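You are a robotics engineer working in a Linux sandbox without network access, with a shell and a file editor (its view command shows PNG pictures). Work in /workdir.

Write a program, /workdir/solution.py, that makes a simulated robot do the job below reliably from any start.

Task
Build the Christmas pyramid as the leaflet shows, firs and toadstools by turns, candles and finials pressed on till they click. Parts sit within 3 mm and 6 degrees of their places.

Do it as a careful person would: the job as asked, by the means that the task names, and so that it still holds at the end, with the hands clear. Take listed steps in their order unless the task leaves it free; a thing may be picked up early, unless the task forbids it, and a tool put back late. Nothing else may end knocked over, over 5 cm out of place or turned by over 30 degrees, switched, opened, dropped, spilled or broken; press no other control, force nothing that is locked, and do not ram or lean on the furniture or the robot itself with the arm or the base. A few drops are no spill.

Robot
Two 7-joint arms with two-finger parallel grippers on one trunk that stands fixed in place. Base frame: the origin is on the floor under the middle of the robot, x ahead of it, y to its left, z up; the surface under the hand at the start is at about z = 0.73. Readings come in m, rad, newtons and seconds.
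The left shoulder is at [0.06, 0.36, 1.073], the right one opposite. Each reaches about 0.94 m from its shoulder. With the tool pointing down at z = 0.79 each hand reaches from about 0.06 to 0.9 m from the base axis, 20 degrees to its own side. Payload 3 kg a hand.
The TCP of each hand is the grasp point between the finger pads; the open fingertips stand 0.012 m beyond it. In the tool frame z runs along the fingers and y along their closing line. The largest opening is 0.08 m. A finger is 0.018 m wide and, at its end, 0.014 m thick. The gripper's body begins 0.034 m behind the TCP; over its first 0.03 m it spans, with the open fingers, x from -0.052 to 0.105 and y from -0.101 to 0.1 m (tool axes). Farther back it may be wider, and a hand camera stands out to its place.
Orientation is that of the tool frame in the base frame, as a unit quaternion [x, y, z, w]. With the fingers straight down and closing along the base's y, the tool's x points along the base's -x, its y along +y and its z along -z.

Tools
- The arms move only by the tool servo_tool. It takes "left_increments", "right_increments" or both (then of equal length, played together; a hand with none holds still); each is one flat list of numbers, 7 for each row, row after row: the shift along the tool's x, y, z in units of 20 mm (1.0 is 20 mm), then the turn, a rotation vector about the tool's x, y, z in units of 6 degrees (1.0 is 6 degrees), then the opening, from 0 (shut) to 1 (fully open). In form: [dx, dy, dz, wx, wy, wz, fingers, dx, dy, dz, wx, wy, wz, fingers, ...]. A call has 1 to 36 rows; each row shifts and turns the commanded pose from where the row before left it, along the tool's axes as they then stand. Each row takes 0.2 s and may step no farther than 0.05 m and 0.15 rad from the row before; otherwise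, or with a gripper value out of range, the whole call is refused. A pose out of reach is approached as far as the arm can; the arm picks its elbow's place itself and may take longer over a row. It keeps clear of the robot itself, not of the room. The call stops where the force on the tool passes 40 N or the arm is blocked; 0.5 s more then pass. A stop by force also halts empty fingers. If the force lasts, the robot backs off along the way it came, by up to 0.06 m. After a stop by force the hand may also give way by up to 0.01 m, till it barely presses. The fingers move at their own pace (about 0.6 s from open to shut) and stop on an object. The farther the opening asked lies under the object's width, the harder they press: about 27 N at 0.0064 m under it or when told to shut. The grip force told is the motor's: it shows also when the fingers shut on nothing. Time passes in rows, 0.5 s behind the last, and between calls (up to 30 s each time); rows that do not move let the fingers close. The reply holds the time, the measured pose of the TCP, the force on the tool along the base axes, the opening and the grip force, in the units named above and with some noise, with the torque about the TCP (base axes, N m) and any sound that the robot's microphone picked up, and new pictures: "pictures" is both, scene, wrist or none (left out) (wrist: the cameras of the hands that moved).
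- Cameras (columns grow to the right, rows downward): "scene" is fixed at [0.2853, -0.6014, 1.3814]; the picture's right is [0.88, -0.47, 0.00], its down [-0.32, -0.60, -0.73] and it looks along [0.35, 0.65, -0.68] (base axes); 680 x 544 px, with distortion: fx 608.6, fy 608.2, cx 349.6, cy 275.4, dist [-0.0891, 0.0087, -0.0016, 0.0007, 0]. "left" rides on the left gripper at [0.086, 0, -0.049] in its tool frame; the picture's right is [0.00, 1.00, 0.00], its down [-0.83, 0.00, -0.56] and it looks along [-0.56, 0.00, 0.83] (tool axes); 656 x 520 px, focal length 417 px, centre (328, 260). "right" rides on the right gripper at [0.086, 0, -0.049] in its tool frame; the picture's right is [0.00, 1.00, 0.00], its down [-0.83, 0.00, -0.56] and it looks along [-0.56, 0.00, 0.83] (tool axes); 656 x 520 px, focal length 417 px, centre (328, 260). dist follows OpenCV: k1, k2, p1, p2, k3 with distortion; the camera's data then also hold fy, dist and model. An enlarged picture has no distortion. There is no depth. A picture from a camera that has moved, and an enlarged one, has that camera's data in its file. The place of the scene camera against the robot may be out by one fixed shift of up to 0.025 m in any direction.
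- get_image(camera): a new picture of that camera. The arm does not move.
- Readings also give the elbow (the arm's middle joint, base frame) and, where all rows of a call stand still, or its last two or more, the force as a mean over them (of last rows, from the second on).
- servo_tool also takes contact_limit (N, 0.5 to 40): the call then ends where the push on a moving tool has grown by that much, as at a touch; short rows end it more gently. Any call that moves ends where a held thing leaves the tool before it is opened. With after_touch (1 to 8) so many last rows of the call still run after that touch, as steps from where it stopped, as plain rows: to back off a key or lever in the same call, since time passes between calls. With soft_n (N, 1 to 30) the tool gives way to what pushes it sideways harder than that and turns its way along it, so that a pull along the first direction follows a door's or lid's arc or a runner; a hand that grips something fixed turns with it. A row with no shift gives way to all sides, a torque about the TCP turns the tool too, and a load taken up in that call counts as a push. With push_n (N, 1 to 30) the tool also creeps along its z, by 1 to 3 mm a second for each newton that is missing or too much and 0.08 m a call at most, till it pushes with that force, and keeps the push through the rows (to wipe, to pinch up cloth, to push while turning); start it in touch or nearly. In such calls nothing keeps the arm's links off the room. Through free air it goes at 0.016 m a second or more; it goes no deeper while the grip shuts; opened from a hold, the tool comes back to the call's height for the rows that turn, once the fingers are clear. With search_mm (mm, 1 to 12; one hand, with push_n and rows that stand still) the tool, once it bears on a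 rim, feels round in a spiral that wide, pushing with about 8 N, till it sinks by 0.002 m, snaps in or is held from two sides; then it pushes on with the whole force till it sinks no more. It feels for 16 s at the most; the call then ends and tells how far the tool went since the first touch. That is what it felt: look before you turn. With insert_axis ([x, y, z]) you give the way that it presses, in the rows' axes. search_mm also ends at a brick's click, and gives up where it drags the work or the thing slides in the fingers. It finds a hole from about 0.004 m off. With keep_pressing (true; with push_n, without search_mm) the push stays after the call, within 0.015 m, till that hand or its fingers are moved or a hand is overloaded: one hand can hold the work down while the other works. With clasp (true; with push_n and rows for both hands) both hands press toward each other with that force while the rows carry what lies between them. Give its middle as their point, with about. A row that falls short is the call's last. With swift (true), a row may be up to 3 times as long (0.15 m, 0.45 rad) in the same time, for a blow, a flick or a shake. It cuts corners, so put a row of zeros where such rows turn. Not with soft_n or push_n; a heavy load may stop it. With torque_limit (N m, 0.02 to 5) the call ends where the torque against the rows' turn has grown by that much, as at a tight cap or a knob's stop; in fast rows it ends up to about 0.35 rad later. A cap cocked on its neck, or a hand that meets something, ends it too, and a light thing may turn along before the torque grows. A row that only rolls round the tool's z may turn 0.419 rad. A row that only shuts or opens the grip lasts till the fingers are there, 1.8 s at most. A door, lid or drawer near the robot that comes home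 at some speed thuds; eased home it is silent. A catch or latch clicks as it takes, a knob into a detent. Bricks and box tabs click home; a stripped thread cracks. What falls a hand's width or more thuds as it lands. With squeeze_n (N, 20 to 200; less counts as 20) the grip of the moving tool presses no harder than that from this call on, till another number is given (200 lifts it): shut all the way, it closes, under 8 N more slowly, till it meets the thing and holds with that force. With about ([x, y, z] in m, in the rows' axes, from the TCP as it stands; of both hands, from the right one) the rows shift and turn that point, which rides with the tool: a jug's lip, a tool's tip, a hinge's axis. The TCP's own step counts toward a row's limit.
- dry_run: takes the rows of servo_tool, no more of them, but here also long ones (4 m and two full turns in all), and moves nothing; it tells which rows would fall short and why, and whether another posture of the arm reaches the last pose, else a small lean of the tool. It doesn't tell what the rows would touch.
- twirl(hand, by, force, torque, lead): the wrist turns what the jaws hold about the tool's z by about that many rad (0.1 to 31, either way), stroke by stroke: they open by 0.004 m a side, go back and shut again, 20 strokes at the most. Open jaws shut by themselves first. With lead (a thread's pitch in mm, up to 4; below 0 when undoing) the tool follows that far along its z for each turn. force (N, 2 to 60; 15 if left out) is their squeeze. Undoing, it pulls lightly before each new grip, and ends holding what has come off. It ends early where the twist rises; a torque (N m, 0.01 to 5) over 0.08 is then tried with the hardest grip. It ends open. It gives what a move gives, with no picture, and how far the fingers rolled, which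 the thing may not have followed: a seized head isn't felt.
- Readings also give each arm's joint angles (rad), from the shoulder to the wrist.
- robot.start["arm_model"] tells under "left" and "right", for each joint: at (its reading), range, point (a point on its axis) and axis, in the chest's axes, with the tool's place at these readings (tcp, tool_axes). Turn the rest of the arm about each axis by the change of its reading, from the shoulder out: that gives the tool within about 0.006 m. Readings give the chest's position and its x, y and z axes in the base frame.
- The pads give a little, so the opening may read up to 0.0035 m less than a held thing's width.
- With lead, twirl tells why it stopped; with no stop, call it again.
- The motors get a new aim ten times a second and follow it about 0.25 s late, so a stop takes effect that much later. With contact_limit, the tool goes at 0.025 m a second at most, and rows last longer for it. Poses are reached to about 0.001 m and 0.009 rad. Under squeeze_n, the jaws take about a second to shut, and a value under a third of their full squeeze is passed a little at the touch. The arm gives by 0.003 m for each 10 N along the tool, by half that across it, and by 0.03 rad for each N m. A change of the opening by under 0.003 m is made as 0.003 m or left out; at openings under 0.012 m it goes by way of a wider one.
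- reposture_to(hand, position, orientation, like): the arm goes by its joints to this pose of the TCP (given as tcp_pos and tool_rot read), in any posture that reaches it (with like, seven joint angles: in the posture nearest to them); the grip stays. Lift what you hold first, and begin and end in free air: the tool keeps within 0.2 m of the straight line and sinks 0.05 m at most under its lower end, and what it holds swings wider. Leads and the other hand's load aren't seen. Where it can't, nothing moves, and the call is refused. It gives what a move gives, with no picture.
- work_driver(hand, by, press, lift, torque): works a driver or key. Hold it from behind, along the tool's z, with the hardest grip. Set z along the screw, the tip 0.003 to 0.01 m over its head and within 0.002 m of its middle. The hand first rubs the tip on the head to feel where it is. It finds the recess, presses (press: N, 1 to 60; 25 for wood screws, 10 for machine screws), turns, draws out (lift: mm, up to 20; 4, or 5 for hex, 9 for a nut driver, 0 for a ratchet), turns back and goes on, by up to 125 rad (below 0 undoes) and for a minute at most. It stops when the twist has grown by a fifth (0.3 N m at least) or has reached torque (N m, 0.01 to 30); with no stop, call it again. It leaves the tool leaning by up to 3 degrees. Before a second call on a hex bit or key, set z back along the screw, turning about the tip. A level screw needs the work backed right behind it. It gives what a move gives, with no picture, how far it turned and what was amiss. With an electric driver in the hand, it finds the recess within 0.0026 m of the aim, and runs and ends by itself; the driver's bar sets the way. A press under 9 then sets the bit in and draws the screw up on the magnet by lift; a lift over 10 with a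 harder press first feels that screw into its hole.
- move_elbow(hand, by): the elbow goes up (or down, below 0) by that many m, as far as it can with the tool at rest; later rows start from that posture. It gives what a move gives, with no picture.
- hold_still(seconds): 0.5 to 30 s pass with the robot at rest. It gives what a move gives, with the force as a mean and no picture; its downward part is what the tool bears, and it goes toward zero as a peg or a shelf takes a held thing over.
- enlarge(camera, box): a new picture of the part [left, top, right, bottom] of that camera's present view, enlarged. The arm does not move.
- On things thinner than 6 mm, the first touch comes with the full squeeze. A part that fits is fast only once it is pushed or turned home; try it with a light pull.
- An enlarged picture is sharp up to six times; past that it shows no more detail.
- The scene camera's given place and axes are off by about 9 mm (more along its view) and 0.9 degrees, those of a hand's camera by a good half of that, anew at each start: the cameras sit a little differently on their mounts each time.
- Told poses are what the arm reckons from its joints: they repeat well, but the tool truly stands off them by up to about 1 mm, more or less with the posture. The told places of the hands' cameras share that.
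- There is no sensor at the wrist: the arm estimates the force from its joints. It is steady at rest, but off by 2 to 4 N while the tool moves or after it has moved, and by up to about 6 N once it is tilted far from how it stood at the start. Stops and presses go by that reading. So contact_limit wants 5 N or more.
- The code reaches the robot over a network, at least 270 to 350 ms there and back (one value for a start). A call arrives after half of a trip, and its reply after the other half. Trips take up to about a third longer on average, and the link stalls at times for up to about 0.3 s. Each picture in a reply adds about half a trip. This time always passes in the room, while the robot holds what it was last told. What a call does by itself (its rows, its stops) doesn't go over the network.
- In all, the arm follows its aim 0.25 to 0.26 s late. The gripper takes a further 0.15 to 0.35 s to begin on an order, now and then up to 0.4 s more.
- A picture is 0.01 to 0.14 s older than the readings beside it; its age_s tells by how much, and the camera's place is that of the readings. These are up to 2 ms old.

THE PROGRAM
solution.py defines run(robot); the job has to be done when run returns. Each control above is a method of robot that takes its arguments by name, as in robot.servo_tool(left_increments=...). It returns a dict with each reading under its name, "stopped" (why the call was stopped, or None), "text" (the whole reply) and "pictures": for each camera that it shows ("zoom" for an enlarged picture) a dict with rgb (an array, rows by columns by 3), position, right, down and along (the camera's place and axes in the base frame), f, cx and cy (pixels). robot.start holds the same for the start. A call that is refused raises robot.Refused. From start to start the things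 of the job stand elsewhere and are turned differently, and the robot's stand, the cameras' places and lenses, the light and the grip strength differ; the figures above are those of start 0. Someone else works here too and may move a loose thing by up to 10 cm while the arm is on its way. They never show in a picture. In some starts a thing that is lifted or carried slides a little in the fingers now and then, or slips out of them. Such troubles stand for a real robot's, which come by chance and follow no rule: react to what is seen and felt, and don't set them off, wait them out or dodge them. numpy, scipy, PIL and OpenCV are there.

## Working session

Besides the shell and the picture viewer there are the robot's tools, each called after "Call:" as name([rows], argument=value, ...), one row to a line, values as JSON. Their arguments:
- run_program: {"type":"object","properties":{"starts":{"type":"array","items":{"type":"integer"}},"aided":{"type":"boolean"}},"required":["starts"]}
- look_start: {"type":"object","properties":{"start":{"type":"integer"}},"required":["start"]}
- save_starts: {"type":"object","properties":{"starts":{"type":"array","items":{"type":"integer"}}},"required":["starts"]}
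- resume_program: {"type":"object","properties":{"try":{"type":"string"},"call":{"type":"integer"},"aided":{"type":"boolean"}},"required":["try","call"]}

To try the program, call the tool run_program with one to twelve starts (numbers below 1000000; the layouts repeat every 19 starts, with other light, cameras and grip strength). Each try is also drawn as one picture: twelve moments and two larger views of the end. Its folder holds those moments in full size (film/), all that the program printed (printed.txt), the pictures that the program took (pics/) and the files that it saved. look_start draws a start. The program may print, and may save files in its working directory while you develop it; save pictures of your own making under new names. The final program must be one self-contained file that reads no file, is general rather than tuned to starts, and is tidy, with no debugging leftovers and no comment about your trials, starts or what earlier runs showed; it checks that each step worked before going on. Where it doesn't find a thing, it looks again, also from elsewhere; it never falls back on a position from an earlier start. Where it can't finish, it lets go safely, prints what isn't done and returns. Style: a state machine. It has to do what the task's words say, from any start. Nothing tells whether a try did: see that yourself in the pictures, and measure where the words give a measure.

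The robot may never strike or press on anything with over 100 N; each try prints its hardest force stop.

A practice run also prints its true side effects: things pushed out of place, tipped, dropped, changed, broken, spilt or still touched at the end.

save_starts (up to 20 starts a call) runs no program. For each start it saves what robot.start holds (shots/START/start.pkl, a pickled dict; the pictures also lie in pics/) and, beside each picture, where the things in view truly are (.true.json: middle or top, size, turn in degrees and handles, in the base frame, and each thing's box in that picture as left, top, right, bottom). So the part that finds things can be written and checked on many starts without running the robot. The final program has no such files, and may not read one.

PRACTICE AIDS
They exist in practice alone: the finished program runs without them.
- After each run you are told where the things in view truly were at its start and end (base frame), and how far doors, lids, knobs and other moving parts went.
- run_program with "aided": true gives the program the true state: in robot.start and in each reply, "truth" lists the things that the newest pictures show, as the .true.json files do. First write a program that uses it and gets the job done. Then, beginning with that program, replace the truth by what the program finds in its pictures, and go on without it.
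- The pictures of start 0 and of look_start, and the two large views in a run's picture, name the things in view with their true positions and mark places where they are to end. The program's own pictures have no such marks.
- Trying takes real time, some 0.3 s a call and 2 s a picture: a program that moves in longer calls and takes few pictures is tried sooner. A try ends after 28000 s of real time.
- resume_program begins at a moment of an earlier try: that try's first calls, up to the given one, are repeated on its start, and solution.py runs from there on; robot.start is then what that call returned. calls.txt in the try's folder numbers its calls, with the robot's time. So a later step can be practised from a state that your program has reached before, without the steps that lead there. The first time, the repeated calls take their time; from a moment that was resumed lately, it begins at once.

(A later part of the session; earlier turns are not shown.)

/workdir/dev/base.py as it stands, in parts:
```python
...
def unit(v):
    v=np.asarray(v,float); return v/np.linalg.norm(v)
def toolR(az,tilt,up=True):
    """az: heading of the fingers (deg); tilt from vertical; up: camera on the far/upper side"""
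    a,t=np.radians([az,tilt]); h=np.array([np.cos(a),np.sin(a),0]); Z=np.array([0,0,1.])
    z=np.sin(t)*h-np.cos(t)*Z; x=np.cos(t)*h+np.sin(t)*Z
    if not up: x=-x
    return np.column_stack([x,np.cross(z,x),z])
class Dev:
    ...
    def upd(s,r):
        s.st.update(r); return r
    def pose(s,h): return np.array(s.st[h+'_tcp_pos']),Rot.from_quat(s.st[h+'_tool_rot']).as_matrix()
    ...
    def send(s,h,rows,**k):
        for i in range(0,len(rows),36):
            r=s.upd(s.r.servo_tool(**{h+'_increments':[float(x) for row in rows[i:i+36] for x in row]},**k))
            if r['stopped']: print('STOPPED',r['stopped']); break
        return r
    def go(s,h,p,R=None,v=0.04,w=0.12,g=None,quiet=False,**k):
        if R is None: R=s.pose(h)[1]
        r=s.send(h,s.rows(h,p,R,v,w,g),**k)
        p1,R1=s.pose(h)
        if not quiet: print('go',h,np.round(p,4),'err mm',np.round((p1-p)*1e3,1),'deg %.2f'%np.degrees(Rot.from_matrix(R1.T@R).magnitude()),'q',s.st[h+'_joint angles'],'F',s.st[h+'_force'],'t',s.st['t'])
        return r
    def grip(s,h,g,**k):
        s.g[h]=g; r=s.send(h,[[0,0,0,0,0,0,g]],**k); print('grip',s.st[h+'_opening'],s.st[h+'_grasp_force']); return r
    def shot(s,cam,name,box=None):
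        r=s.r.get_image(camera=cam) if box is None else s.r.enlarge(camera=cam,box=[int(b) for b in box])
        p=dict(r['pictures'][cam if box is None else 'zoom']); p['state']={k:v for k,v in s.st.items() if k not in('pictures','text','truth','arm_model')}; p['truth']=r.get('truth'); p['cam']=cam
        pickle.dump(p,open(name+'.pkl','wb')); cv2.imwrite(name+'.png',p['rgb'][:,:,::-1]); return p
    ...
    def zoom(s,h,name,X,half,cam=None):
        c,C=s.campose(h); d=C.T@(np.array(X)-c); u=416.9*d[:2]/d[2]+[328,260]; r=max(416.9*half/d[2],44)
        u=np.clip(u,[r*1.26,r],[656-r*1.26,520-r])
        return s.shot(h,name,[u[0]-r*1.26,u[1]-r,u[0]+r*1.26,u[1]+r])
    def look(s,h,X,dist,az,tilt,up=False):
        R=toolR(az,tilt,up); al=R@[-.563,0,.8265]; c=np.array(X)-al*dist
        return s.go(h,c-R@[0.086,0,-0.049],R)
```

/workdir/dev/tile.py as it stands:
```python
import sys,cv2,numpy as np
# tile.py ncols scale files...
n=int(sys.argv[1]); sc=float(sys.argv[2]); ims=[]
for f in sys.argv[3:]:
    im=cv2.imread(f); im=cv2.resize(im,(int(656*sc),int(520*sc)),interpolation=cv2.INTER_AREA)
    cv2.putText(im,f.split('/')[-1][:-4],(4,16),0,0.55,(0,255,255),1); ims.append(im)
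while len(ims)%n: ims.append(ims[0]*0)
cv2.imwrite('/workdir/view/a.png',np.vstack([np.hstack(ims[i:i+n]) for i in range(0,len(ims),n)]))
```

View /workdir/view/a.png

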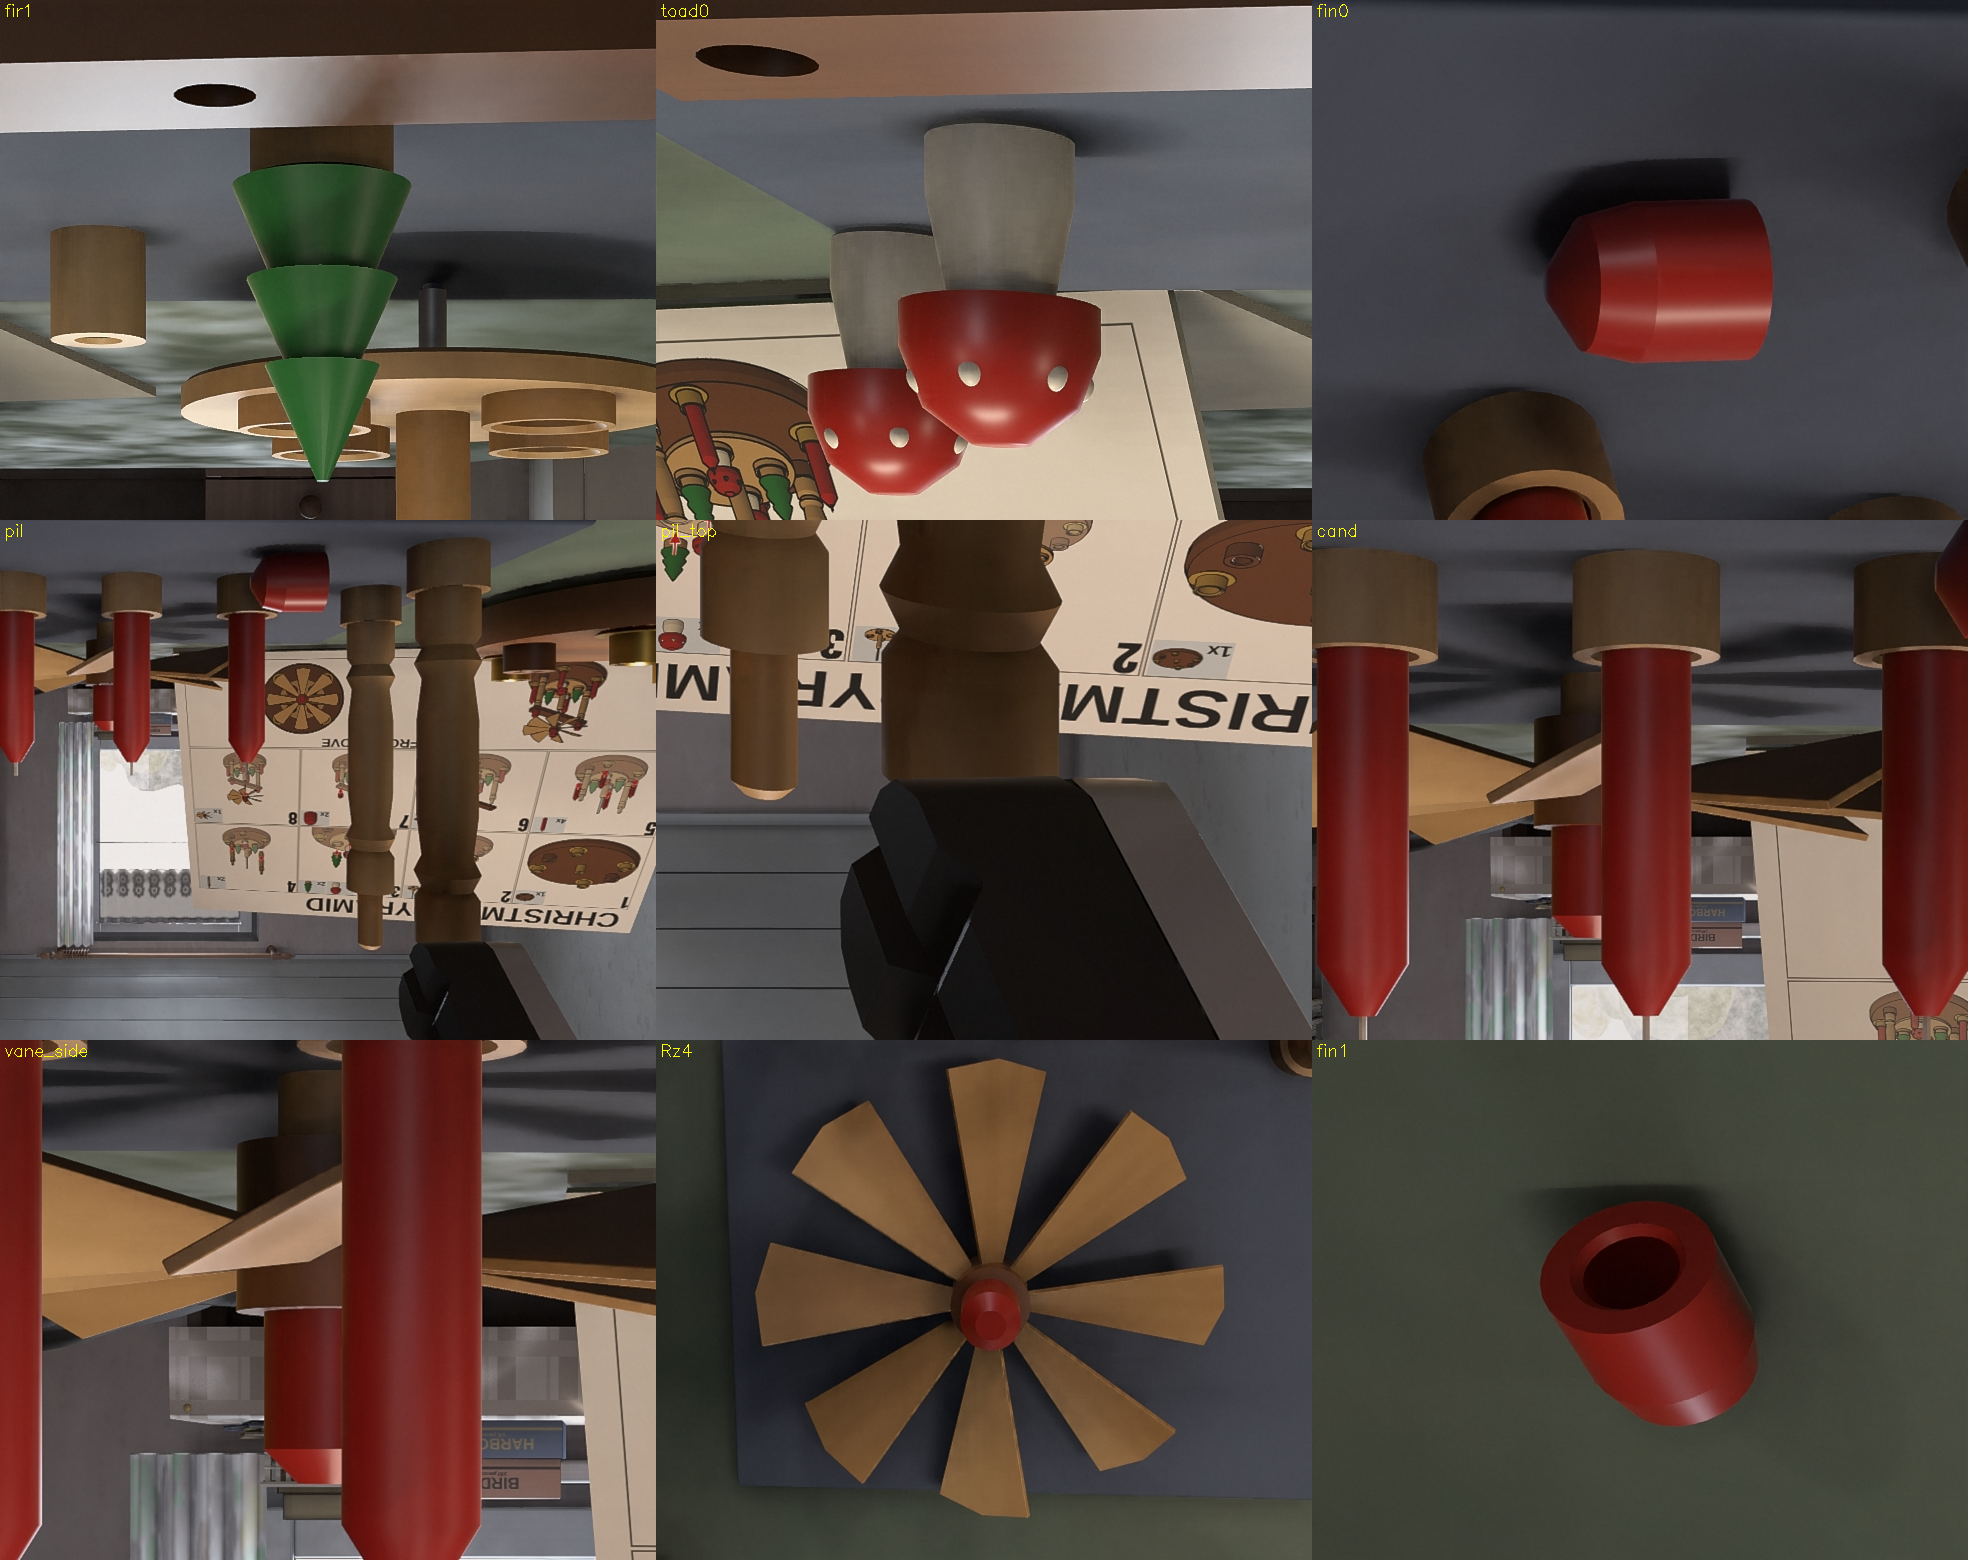

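```bash
cd /workdir; cat > dev/ba0.py <<'E'
import cv2,pickle,numpy as np,sys,itertools
from scipy.spatial.transform import Rotation as Rot
from scipy.optimize import least_squares
np.set_printoptions(precision=3,suppress=True,linewidth=150)
def load(f): return pickle.load(open(f,'rb'))
def C(p): return np.column_stack([p['right'],p['down'],p['along']])
def ba(files,freef=False):
    P=[load(f) for f in files]; s=cv2.SIFT_create(3000,contrastThreshold=0.02)
    K=[s.detectAndCompute(cv2.cvtColor(p['rgb'],cv2.COLOR_RGB2GRAY),None) for p in P]
    M=[]
    for i,j in itertools.combinations(range(len(P)),2):
        m=cv2.BFMatcher().knnMatch(K[i][1],K[j][1],k=2); m=[a for a,b in m if a.distance<0.7*b.distance]
        a=np.array([K[i][0][x.queryIdx].pt for x in m]); b=np.array([K[j][0][x.trainIdx].pt for x in m])
        if len(a)>5:
            k=np.linalg.norm(a-b,axis=1)>5
            M.append((i,j,a[k]+0.25,b[k]+0.25))
    def res(x):
        out=[]; dR=Rot.from_rotvec(x[3:6]*1e-3).as_matrix()
        for i,j,a,b in M:
            def ray(p,u):
                d=np.column_stack([(u-[p['cx'],p['cy']])/(p['f']*(1+x[6]*1e-3)),np.ones(len(u))])@(C(p)@dR).T
                return p['position']+C(p)@x[:3]*1e-3,d/np.linalg.norm(d,axis=1)[:,None]
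            c1,d1=ray(P[i],a);c2,d2=ray(P[j],b); t=(c2-c1)/np.linalg.norm(c2-c1)
            e=np.cross(d1,d2)@t; n=np.sqrt(np.sum(np.cross(t,d1)**2+np.cross(t,d2)**2,1)); out.append(417*e/n)
        return out
    x=np.zeros(7)
    for sc in(5,2,1,0.5):
        x=least_squares(lambda x:np.r_[np.concatenate(res(x)),x[6]*(0.001 if freef else 100)],x,loss='cauchy',f_scale=sc).x
    print('t mm',x[:3],'rot mrad',x[3:6],'f',x[6])
    print([(i,j,len(r),round(float(np.median(r)),2),round(float(np.median(abs(r))),2)) for (i,j,_,_),r in zip(M,res(x)) if len(r)])
    return x
if __name__=='__main__':
    D='runs/005_start12/'
    for ff in(False,True):
        ba([D+f'L{k}.pkl' for k in range(6)]+[D+'Ls0.pkl'],ff)
        ba([D+f'R{k}.pkl' for k in range(5)]+[D+'Rs0.pkl'],ff)
    for f in ['L0','L1','L2','L4','Ls0','R0','R1']:
        p=load(D+f+'.pkl'); h=p['cam']; R=Rot.from_quat(p['state'][h+'_tool_rot']).as_matrix()
        print(f,R.T@(p['position']-p['state'][h+'_tcp_pos'])*1e3,(R.T@C(p)).T.ravel())
E
python3 dev/ba0.py
```

```text
t mm [ 1.648  0.403 -7.667] rot mrad [ 1.85  -3.254  1.961] f 1.2414496198815599e-05
[(0, 1, 66, 0.18, 0.45), (0, 2, 65, 0.04, 0.16), (0, 3, 118, -0.18, 0.63), (0, 4, 88, 0.4, 1.15), (0, 5, 81, 0.22, 0.53), (0, 6, 30, -5.28, 10.31), (1, 2, 53, 0.11, 0.19), (1, 3, 48, 0.07, 0.26), (1, 4, 60, -0.1, 0.24), (1, 5, 56, -0.04, 0.41), (1, 6, 19, -2.41, 6.96), (2, 3, 55, -0.07, 0.2), (2, 4, 67, 0.04, 0.4), (2, 5, 61, 0.27, 0.38), (2, 6, 37, 0.12, 0.66), (3, 4, 57, 0.37, 0.72), (3, 5, 94, 0.06, 0.24), (3, 6, 24, -0.14, 0.42), (4, 5, 28, -0.13, 0.2), (4, 6, 12, -1.48, 1.58), (5, 6, 15, 0.27, 6.53)]
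t mm [-0.273 -1.467  0.556] rot mrad [-2.955 -0.572  3.562] f 1.2631303593664851e-05
[(0, 1, 77, -0.12, 2.78), (0, 2, 66, -0.15, 15.91), (0, 3, 108, 0.01, 1.93), (0, 4, 57, -1.91, 9.68), (0, 5, 35, 0.42, 12.65), (1, 2, 92, -0.12, 1.44), (1, 3, 58, -0.13, 11.88), (1, 4, 40, 0.44, 7.63), (1, 5, 48, 1.5, 38.51), (2, 3, 39, -7.97, 14.55), (2, 4, 37, -5.75, 12.31), (2, 5, 70, -4.31, 15.71), (3, 4, 67, -0.25, 6.15), (3, 5, 42, -2.18, 14.63), (4, 5, 16, 34.34, 92.07)]
t mm [ 1.794  0.163 -8.744] rot mrad [ 1.229 -3.477  1.92 ] f 2.650731917830759
[(0, 1, 66, 0.17, 0.43), (0, 2, 65, 0.04, 0.17), (0, 3, 118, -0.19, 0.6), (0, 4, 88, 0.41, 1.18), (0, 5, 81, 0.22, 0.5), (0, 6, 30, -5.36, 10.37), (1, 2, 53, 0.12, 0.19), (1, 3, 48, 0.05, 0.24), (1, 4, 60, -0.08, 0.23), (1, 5, 56, -0.05, 0.36), (1, 6, 19, -2.44, 6.87), (2, 3, 55, -0.09, 0.21), (2, 4, 67, 0.1, 0.41), (2, 5, 61, 0.22, 0.44), (2, 6, 37, 0.12, 0.6), (3, 4, 57, 0.36, 0.69), (3, 5, 94, 0.05, 0.24), (3, 6, 24, -0.19, 0.4), (4, 5, 28, -0.11, 0.2), (4, 6, 12, -1.52, 1.62), (5, 6, 15, 0.24, 6.5)]
t mm [-1884929.763   337633.218  -806564.613] rot mrad [ -64.663 1179.716 -409.285] f 4684659.450806852
[(0, 1, 77, -0.01, 0.01), (0, 2, 66, -0.0, 0.01), (0, 3, 108, -0.0, 0.01), (0, 4, 57, 0.0, 0.01), (0, 5, 35, 0.01, 0.01), (1, 2, 92, -0.0, 0.01), (1, 3, 58, -0.0, 0.01), (1, 4, 40, -0.0, 0.01), (1, 5, 48, -0.0, 0.01), (2, 3, 39, -0.0, 0.01), (2, 4, 37, -0.01, 0.01), (2, 5, 70, 0.01, 0.01), (3, 4, 67, 0.0, 0.01), (3, 5, 42, -0.0, 0.0), (4, 5, 16, -0.01, 0.03)]
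L0 [ 84.899  -0.802 -49.334] [-0.001  1.     0.004 -0.825  0.001 -0.565 -0.565 -0.004  0.825]
L1 [ 84.817   0.528 -49.451] [ 0.003  1.    -0.    -0.827  0.002 -0.562 -0.562  0.002  0.827]
L2 [ 84.596  -0.174 -48.557] [ 0.001  1.     0.001 -0.826  0.001 -0.563 -0.563 -0.     0.826]
L4 [ 85.608  -0.406 -49.544] [ 0.     1.    -0.    -0.827  0.    -0.562 -0.562  0.     0.827]
Ls0 [ 84.894  -0.3   -48.208] [-0.001  1.     0.002 -0.828 -0.    -0.561 -0.561 -0.002  0.828]
R0 [ 86.398   0.702 -48.729] [-0.001  1.    -0.003 -0.825 -0.002 -0.565 -0.565  0.002  0.825]
R1 [ 85.211   0.608 -48.4  ] [-0.005  1.    -0.001 -0.827 -0.004 -0.562 -0.562 -0.002  0.827]
```

```bash
cd /workdir; cat > dev/t1.py <<'E'
import sys; sys.path.insert(0,'dev')
from ba0 import *
A=[]
for s in range(19):
    d=load(f'shots/{s}/start.pkl')
    for h in('left','right'):
        p=d['pictures'][h]; m=d['arm_model'][h]; R=np.array(m['tool_axes']).T; tcp=np.array(d[h+'_tcp_pos'])
        v=np.r_[R.T@(p['position']-tcp)*1e3,(R.T@C(p))[:,2]*1e3,p['f'],p['cx'],p['cy']]; A.append(v)
        if s<3: print(s,h,v)
print(np.mean(A,0),np.std(A,0))
E
python3 dev/t1.py; cd runs/005*;  python3 ../../dev/tile.py 4 0.6 R0.png R1.png R2.png R3.png R4.png Rs0.png L1.png L3.png
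```

```text
0 left [  86.175   -1.027  -49.343 -562.287    0.478  826.981  416.9    328.     260.   ]
0 right [  85.066    0.229  -48.859 -562.321    0.504  826.895  416.9    328.     260.   ]
1 left [  85.223    0.97   -49.059 -563.709   -1.909  825.922  416.9    328.     260.   ]
1 right [  86.735    0.196  -48.939 -563.781   -1.424  825.906  416.9    328.     260.   ]
2 left [  85.3     -0.236  -49.2   -562.199    0.989  826.9    416.9    328.     260.   ]
2 right [  85.915    0.503  -49.002 -562.105    0.933  827.112  416.9    328.     260.   ]
[  86.027    0.002  -49.092 -562.282   -0.304  826.96   416.9    328.     260.   ] [0.625 0.576 0.193 0.716 0.821 0.487 0.    0.    0.   ]
```

View /workdir/view/a.png

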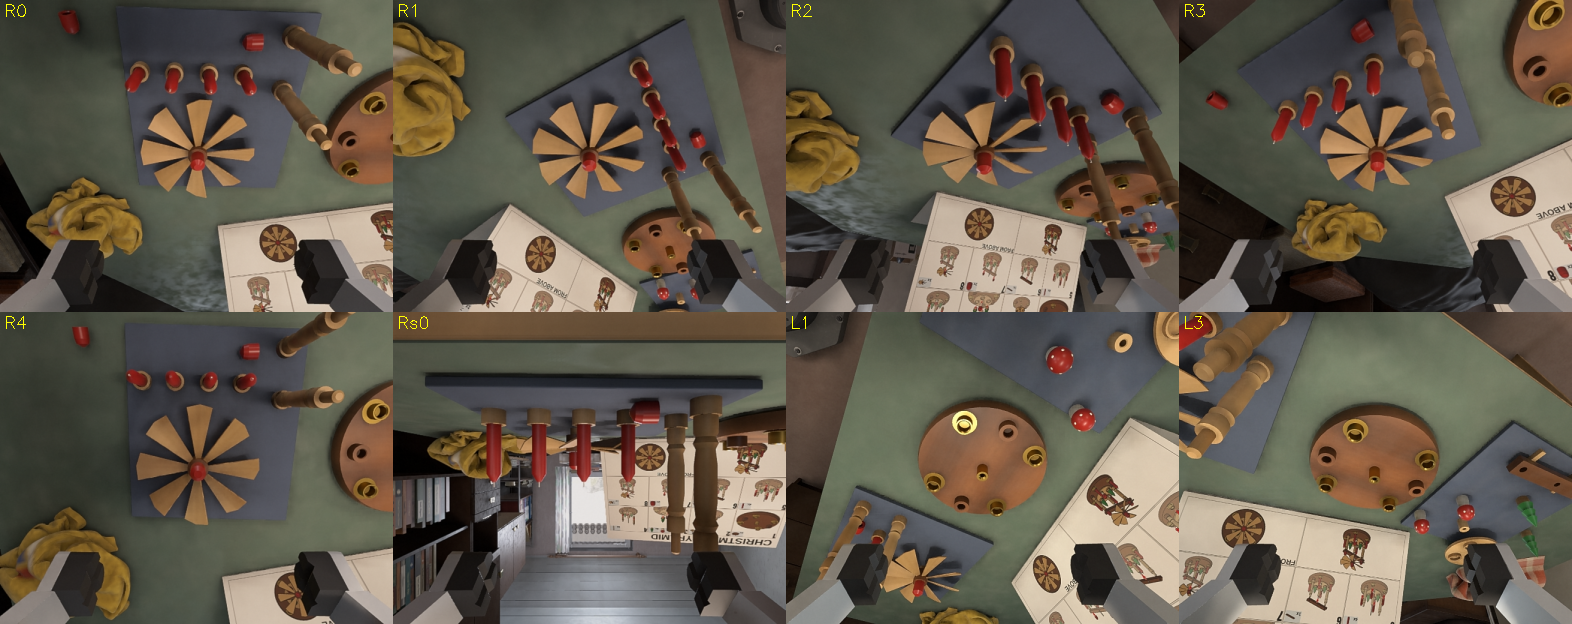

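```bash
cd /workdir; cat >> dev/base.py <<'E'
    def truth(s,name=None,cam='scene'):
        r=s.r.get_image(camera=cam); out=[t for t in r['truth'] if name is None or name in t['name']]
        for t in out: print('   T',t['name'],t['centre'],'yaw',t['yaw'],'tilt',t['tilt'],t['foot_top_z'])
        return out
    def path(s,h,poses,v=0.01,w=0.06,**k):
        rows=[]; f=s.pose(h)
        for p,R in poses: rows+=s.rows(h,p,R,v,w,frm=f); f=(np.array(p),R)
        r=s.send(h,rows,**k); p1,R1=s.pose(h)
        print('path err',np.round((p1-f[0])*1e3,1),'deg %.2f'%np.degrees(Rot.from_matrix(R1.T@f[1]).magnitude()),'F',s.st[h+'_force'],s.st[h+'_ft_torque']); return r
def Rz(a): return Rot.from_euler('z',a,degrees=True).as_matrix()
E
cat > dev/e3.py <<'E'
def run(robot):
    d=Dev(robot); h='left'
    d.go('right',[0.40,-0.35,1.05])
    t=d.truth('foot')[0]; F=np.array(t['centre']); 
    c=F+Rz(t['yaw']+45)@[0.079,0,0]; c[2]=0.765
    R=toolR(-20,0,False)
    d.go(h,c+[0,0,0.1],R,g=0.5); d.go(h,c,R,v=0.02,contact_limit=10); d.grip(h,0)
    d.truth('foot')
    d.go(h,c+[-0.11,0,0],R,v=0.008); t=d.truth('foot')[0]; F=np.array(t['centre'])
    c=c+[-0.11,0,0]; F[2]=c[2]
    d.path(h,[(F+Rz(a)@(c-F),Rz(a)@R) for a in range(5,65,5)]); d.truth('foot')
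    p=d.pose(h)[0]; d.go(h,p+[0,0,0.004]); print(robot.hold_still(seconds=1)['text'])
    d.go(h,p); d.grip(h,0.5); d.go(h,p+[0,0,0.06]); t=d.truth('foot')[0]
    F=np.array(t['centre']); F[2]=0.768
    d.go(h,F+[0,0,0.06],toolR(30,0,False)); d.go(h,F,contact_limit=10); d.grip(h,0); d.truth('foot')
    d.go(h,F,toolR(-60,0,False),w=0.06); d.truth('foot')
    print(robot.hold_still(seconds=1)['left_force'])
    d.go(h,F+[0,0,0.006]); print(robot.hold_still(seconds=1)['left_force']); d.truth('foot')
    d.go(h,F); d.grip(h,0.5); d.go(h,F+[0,0,0.2]); d.truth('foot')
E
cat dev/base.py dev/e3.py > solution.py
```

```text
(no output)
```

Call:
run_program(starts=[1], aided=true)

```text
start 1: the program ran to its end; ended at 55 s after 30 calls; force stops 0; side effects: none; picture: runs/006_start1/film.png
truly, at the start (base frame, m): pyramid foot middle [0.807, 0.058, 0.752], turned 95.0 degrees; pyramid turntable middle [0.866, 0.306, 0.829], turned 149.0 degrees; little fir middle [0.723, 0.491, 0.74], turned 146.0 degrees; toadstool middle [0.72, 0.285, 0.761], turned -90.0 degrees; little fir middle [0.72, 0.335, 0.768], turned -90.0 degrees; toadstool middle [0.864, 0.197, 0.761], turned -137.0 degrees; cross beam middle [0.633, 0.25, 0.753], turned 99.0 degrees; turned pillar middle [0.71, -0.115, 0.814], turned -90.0 degrees; turned pillar middle [0.645, -0.115, 0.814], turned -90.0 degrees; vane wheel middle [0.803, -0.225, 0.774], turned -90.0 degrees; red finial middle [0.624, -0.23, 0.749], turned -175.0 degrees; red finial middle [0.655, -0.347, 0.739], turned 172.0 degrees; pyramid candle middle [0.691, -0.17, 0.775], turned -90.0 degrees; pyramid candle middle [0.691, -0.214, 0.775], turned -90.0 degrees; pyramid candle middle [0.691, -0.258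, 0.775], turned -90.0 degrees; pyramid candle middle [0.691, -0.302, 0.775], turned -90.0 degrees
truly, at the end (base frame, m): pyramid foot middle [0.702, 0.037, 0.752], turned 76.0 degrees; pyramid turntable middle [0.866, 0.306, 0.829], turned 149.0 degrees; little fir middle [0.723, 0.491, 0.74], turned 146.0 degrees; toadstool middle [0.72, 0.285, 0.761], turned -90.0 degrees; little fir middle [0.72, 0.335, 0.768], turned -90.0 degrees; toadstool middle [0.864, 0.197, 0.761], turned -137.0 degrees; cross beam middle [0.633, 0.25, 0.753], turned 99.0 degrees; turned pillar middle [0.71, -0.115, 0.814], turned -90.0 degrees; turned pillar middle [0.645, -0.115, 0.814], turned -90.0 degrees; vane wheel middle [0.803, -0.225, 0.774], turned -90.0 degrees; red finial middle [0.624, -0.23, 0.749], turned -175.0 degrees; red finial middle [0.655, -0.347, 0.739], turned 172.0 degrees; pyramid candle middle [0.691, -0.17, 0.775], turned -90.0 degrees; pyramid candle middle [0.691, -0.214, 0.775], turned -90.0 degrees; pyramid candle middle [0.691, -0.258, 0.775], turned -90.0 degrees; pyramid candle middle [0.691, -0.302, 0.775], turned -90.0 degrees
4]
go left [0.623  0.0304 0.7702] err mm [-0.1 -0.3 -4. ] deg 0.11 q [0.581, 0.77, -0.052, 1.77, 0.068, 0.606, 1.178] F [-0.5, 1.9, -0.6] t 23.8
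t: 25.7
left_tcp_pos: [0.6228, 0.0297, 0.7661]
left_tool_rot: [-0.34, 0.94, 0.0, -0.002]
left_force: [-1.0, 1.9, -1.2]
left_mean force: [-0.86, 2.02, -1.05]
left_ft_torque: [-0.27, -0.44, -0.03]
left_opening: 0.031
left_grasp_force: 26.1
left_joint angles: [0.581, 0.77, -0.054, 1.768, 0.07, 0.607, 1.18]
left_elbow: [0.2959, 0.2098, 1.2421]
right_tcp_pos: [0.4011, -0.3494, 1.0501]
right_tool_rot: [0.001, 1.0, 0.0, 0.0]
right_force: [0.5, 0.7, -0.6]
right_mean force: [0.44, 0.69, -0.56]
right_ft_torque: [-0.1, 0.08, -0.11]
right_opening: 0.0801
right_grasp_force: 0.0
right_joint angles: [0.082, -0.635, -0.049, 2.726, -0.033, 1.052, 0.059]
right_elbow: [-0.0599, -0.3741, 1.3759]
chest position: [0.0002, -0.0001, 1.0732]
chest axes: [[1.0, 0.0, 0.0], [0.0, 1.0, 0.0], [0.0, 0.0, 1.0]]
go left [0.623  0.0304 0.7662] err mm [-0.2 -0.8  0. ] deg 0.16 q [0.581, 0.77, -0.054, 1.768, 0.07, 0.607, 1.18] F [0.5, 0.5, -1.9] t 26.8
grip 0.0398 0.0
go left [0.623  0.0304 0.8262] err mm [-0.2  0.4 -0.8] deg 0.00 q [0.595, 0.648, -0.07, 1.801, 0.056, 0.698, 1.19] F [-1.4, 2.6, 0.1] t 29.5
   T pyramid foot [0.702, 0.037, 0.752] yaw 139.0 tilt 0 [0.73, 0.774]
go left [0.702 0.037 0.828] err mm [0.7 0.  0.1] deg 0.42 q [0.49, 0.829, -0.033, 1.459, 0.042, 0.857, 0.963] F [-1.5, 0.8, 0.0] t 31.3
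go left [0.702 0.037 0.768] err mm [-0.3  0.4 -0.8] deg 0.25 q [0.489, 0.941, -0.031, 1.431, 0.045, 0.771, 0.963] F [-0.9, 0.7, 0.8] t 34.5
grip 0.0154 25.7
   T pyramid foot [0.702, 0.037, 0.752] yaw 139.0 tilt 0 [0.73, 0.774]
go left [0.702 0.037 0.768] err mm [-0.4  0.6 -0.9] deg 0.36 q [0.272, 0.963, 0.246, 1.419, -0.284, 0.803, -0.431] F [-3.8, 0.1, -1.1] t 43.4
   T pyramid foot [0.702, 0.037, 0.752] yaw 76.0 tilt 0 [0.73, 0.774]
[-4.0, 0.1, -1.2]
go left [0.702 0.037 0.774] err mm [-0.5 -0.2 -0.1] deg 0.16 q [0.271, 0.951, 0.248, 1.422, -0.283, 0.812, -0.431] F [-2.4, 1.1, -5.8] t 46.9
[-0.4, 1.0, -4.2]
   T pyramid foot [0.702, 0.037, 0.76] yaw 76.0 tilt 0 [0.738, 0.783]
go left [0.702 0.037 0.768] err mm [ 0.2 -0.2  1.6] deg 0.16 q [0.272, 0.962, 0.246, 1.415, -0.284, 0.808, -0.433] F [-1.2, -0.2, -3.7] t 50.3
grip 0.0396 0.1
go left [0.702 0.037 0.968] err mm [-0.1  0.6  1. ] deg 0.15 q [0.232, 0.649, 0.307, 1.422, -0.208, 1.105, -0.473] F [-1.3, -0.1, -0.8] t 54.3
   T pyramid foot [0.702, 0.037, 0.752] yaw 76.0 tilt 0 [0.73, 0.774]
```

```bash
cd /workdir/runs/006*; grep -v "^right\|chest" printed.txt | cut -c1-200 | head -40
```

```text
go right [ 0.4  -0.35  1.05] err mm [0.1 0.  0.1] deg 0.00 q [0.08, -0.639, -0.049, 2.728, -0.033, 1.052, 0.059] F [0.8, -0.2, 1.1] t 2.5
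   T pyramid foot [0.807, 0.058, 0.752] yaw 95.0 tilt 0 [0.73, 0.774]
go left [0.7465 0.1088 0.865 ] err mm [ 0.5 -0.2  0. ] deg 0.04 q [0.227, 0.813, 0.164, 1.395, -0.147, 0.944, 0.077] F [-0.9, 1.8, -1.1] t 5.6
go left [0.7465 0.1088 0.765 ] err mm [-0.1 -0.5  1.1] deg 0.12 q [0.243, 0.991, 0.143, 1.349, -0.162, 0.812, 0.084] F [-0.9, -0.5, 2.6] t 10.4
grip 0.0312 25.5
   T pyramid foot [0.807, 0.058, 0.752] yaw 95.0 tilt 0 [0.73, 0.774]
go left [0.6365 0.1088 0.765 ] err mm [2.4 0.8 1.3] deg 0.40 q [0.264, 0.726, 0.143, 1.869, -0.176, 0.553, 0.176] F [3.3, -0.7, 5.8] t 16.0
   T pyramid foot [0.7, 0.06, 0.752] yaw 96.0 tilt 0 [0.73, 0.774]
path err [-3.   1.   1.2] deg 0.51 F [-4.8, 4.0, 8.7] [-0.39, -0.52, -0.2]
   T pyramid foot [0.702, 0.037, 0.752] yaw 138.0 tilt 0 [0.73, 0.774]
go left [0.623  0.0304 0.7702] err mm [-0.1 -0.3 -4. ] deg 0.11 q [0.581, 0.77, -0.052, 1.77, 0.068, 0.606, 1.178] F [-0.5, 1.9, -0.6] t 23.8
t: 25.7
left_tcp_pos: [0.6228, 0.0297, 0.7661]
left_tool_rot: [-0.34, 0.94, 0.0, -0.002]
left_force: [-1.0, 1.9, -1.2]
left_mean force: [-0.86, 2.02, -1.05]
left_ft_torque: [-0.27, -0.44, -0.03]
left_opening: 0.031
left_grasp_force: 26.1
left_joint angles: [0.581, 0.77, -0.054, 1.768, 0.07, 0.607, 1.18]
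left_elbow: [0.2959, 0.2098, 1.2421]
go left [0.623  0.0304 0.7662] err mm [-0.2 -0.8  0. ] deg 0.16 q [0.581, 0.77, -0.054, 1.768, 0.07, 0.607, 1.18] F [0.5, 0.5, -1.9] t 26.8
grip 0.0398 0.0
go left [0.623  0.0304 0.8262] err mm [-0.2  0.4 -0.8] deg 0.00 q [0.595, 0.648, -0.07, 1.801, 0.056, 0.698, 1.19] F [-1.4, 2.6, 0.1] t 29.5
   T pyramid foot [0.702, 0.037, 0.752] yaw 139.0 tilt 0 [0.73, 0.774]
go left [0.702 0.037 0.828] err mm [0.7 0.  0.1] deg 0.42 q [0.49, 0.829, -0.033, 1.459, 0.042, 0.857, 0.963] F [-1.5, 0.8, 0.0] t 31.3
go left [0.702 0.037 0.768] err mm [-0.3  0.4 -0.8] deg 0.25 q [0.489, 0.941, -0.031, 1.431, 0.045, 0.771, 0.963] F [-0.9, 0.7, 0.8] t 34.5
grip 0.0154 25.7
   T pyramid foot [0.702, 0.037, 0.752] yaw 139.0 tilt 0 [0.73, 0.774]
go left [0.702 0.037 0.768] err mm [-0.4  0.6 -0.9] deg 0.36 q [0.272, 0.963, 0.246, 1.419, -0.284, 0.803, -0.431] F [-3.8, 0.1, -1.1] t 43.4
   T pyramid foot [0.702, 0.037, 0.752] yaw 76.0 tilt 0 [0.73, 0.774]
[-4.0, 0.1, -1.2]
go left [0.702 0.037 0.774] err mm [-0.5 -0.2 -0.1] deg 0.16 q [0.271, 0.951, 0.248, 1.422, -0.283, 0.812, -0.431] F [-2.4, 1.1, -5.8] t 46.9
[-0.4, 1.0, -4.2]
   T pyramid foot [0.702, 0.037, 0.76] yaw 76.0 tilt 0 [0.738, 0.783]
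go left [0.702 0.037 0.768] err mm [ 0.2 -0.2  1.6] deg 0.16 q [0.272, 0.962, 0.246, 1.415, -0.284, 0.808, -0.433] F [-1.2, -0.2, -3.7] t 50.3
grip 0.0396 0.1
go left [0.702 0.037 0.968] err mm [-0.1  0.6  1. ] deg 0.15 q [0.232, 0.649, 0.307, 1.422, -0.208, 1.105, -0.473] F [-1.3, -0.1, -0.8] t 54.3
   T pyramid foot [0.702, 0.037, 0.752] yaw 76.0 tilt 0 [0.73, 0.774]
```

```bash
cd /workdir; cat > dev/kin0.py <<'E'
class Kin:
    def __init__(s,start,h):
        m=start['arm_model'][h]; ch=np.array(start['chest position'])
        s.q0=np.array(m['at']); s.lim=np.array(m['range']); s.P=np.array(m['point'])+ch; s.A=np.array([unit(a) for a in m['axis']])
        s.tcp=np.array(m['tcp'])+ch; s.R0=Rot.from_matrix(np.array(m['tool_axes']).T).as_matrix()
    def fk(s,q):
        R=np.eye(3); t=np.zeros(3); J=[]
        for i in range(7):
            J.append((R@s.P[i]+t,R@s.A[i])); Ri=Rot.from_rotvec(s.A[i]*(q[i]-s.q0[i])).as_matrix()
            t=t+R@(s.P[i]-Ri@s.P[i]); R=R@Ri
        p=R@s.tcp+t
        return p,R@s.R0,np.array([np.r_[np.cross(a,p-o),a] for o,a in J]).T
E
cat > dev/e4.py <<'E'
import time
def run(robot):
    t0=time.time()
    d=Dev(robot); K={h:Kin(robot.start,h) for h in('left','right')}
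    def rp(h,q):
        p,R,_=K[h].fk(q); t=d.st['t']
        try: r=d.upd(robot.reposture_to(hand=h,position=p.tolist(),orientation=Rot.from_matrix(R).as_quat().tolist(),like=list(map(float,q))))
        except robot.Refused as e: print('REFUSED',e); return
        p1,R1=d.pose(h); print('rp',np.round(p,3),'dt %.1f'%(r['t']-t),'dq',np.round(np.array(r[h+'_joint angles'])-q,3),'err',np.round((p1-p)*1e3,1),'fk err',np.round((K[h].fk(r[h+'_joint angles'])[0]-p1)*1e3,1),r['stopped'],r['text'].split('\n')[0])
    T={}
    for t in robot.start['truth']: T.setdefault(t['name'],[]).append(np.array(t['centre']))
    F=T['pyramid foot'][0]; V=T['vane wheel'][0]; TT=T['pyramid turntable'][0]; B=T['cross beam'][0]
    for h in('left','right'):
        q=np.array([0.1,-0.3,0.1,2.3,0,1.1,0.2]); rp(h,q)
        if h=='left':
            rp(h,q+[0,0.05,0,0,0,0,0]); rp(h,q+[-0.5,0,0.5,0,0.2,0,0]); rp(h,q+[0,0,0,0,0,0,-3.0]); rp(h,q+[0,0,0,0,1.5,0,-1.5]); rp(h,q+[0,0,0,-0.3,2.6,-0.8,-2.5]); rp(h,q+[0,0,0,0,0,-1.4,0]); rp(h,q)
    for h,o in(('left','right'),('right','left')):
        sg=1 if h=='left' else -1
        d.go(o,[0.40,-sg*0.35,1.08],toolR(0,0,False),quiet=True)
        for k,(az,tilt,dist) in enumerate([(0,0,0.36),(-80*sg,0,0.36),(-40*sg,20,0.36),(10*sg,-10,0.36)]):
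            d.look(h,F,dist,az,tilt); d.shot(h,f'{h}{k}'); d.zoom(h,f'{h}z{k}',F,0.1)
            if k==2:
                d.shot(h,f'{h}fa',[0,340,227,520]); d.shot(h,f'{h}fb',[429,340,656,520])
        d.grip(h,0.3); d.shot(h,f'{h}fc',[200,316,456,520]); d.grip(h,1)
    print('real',time.time()-t0,'sim',d.st['t'], t0)
E
cat dev/base.py dev/kin0.py dev/e4.py > solution.py
```

```text
(no output)
```

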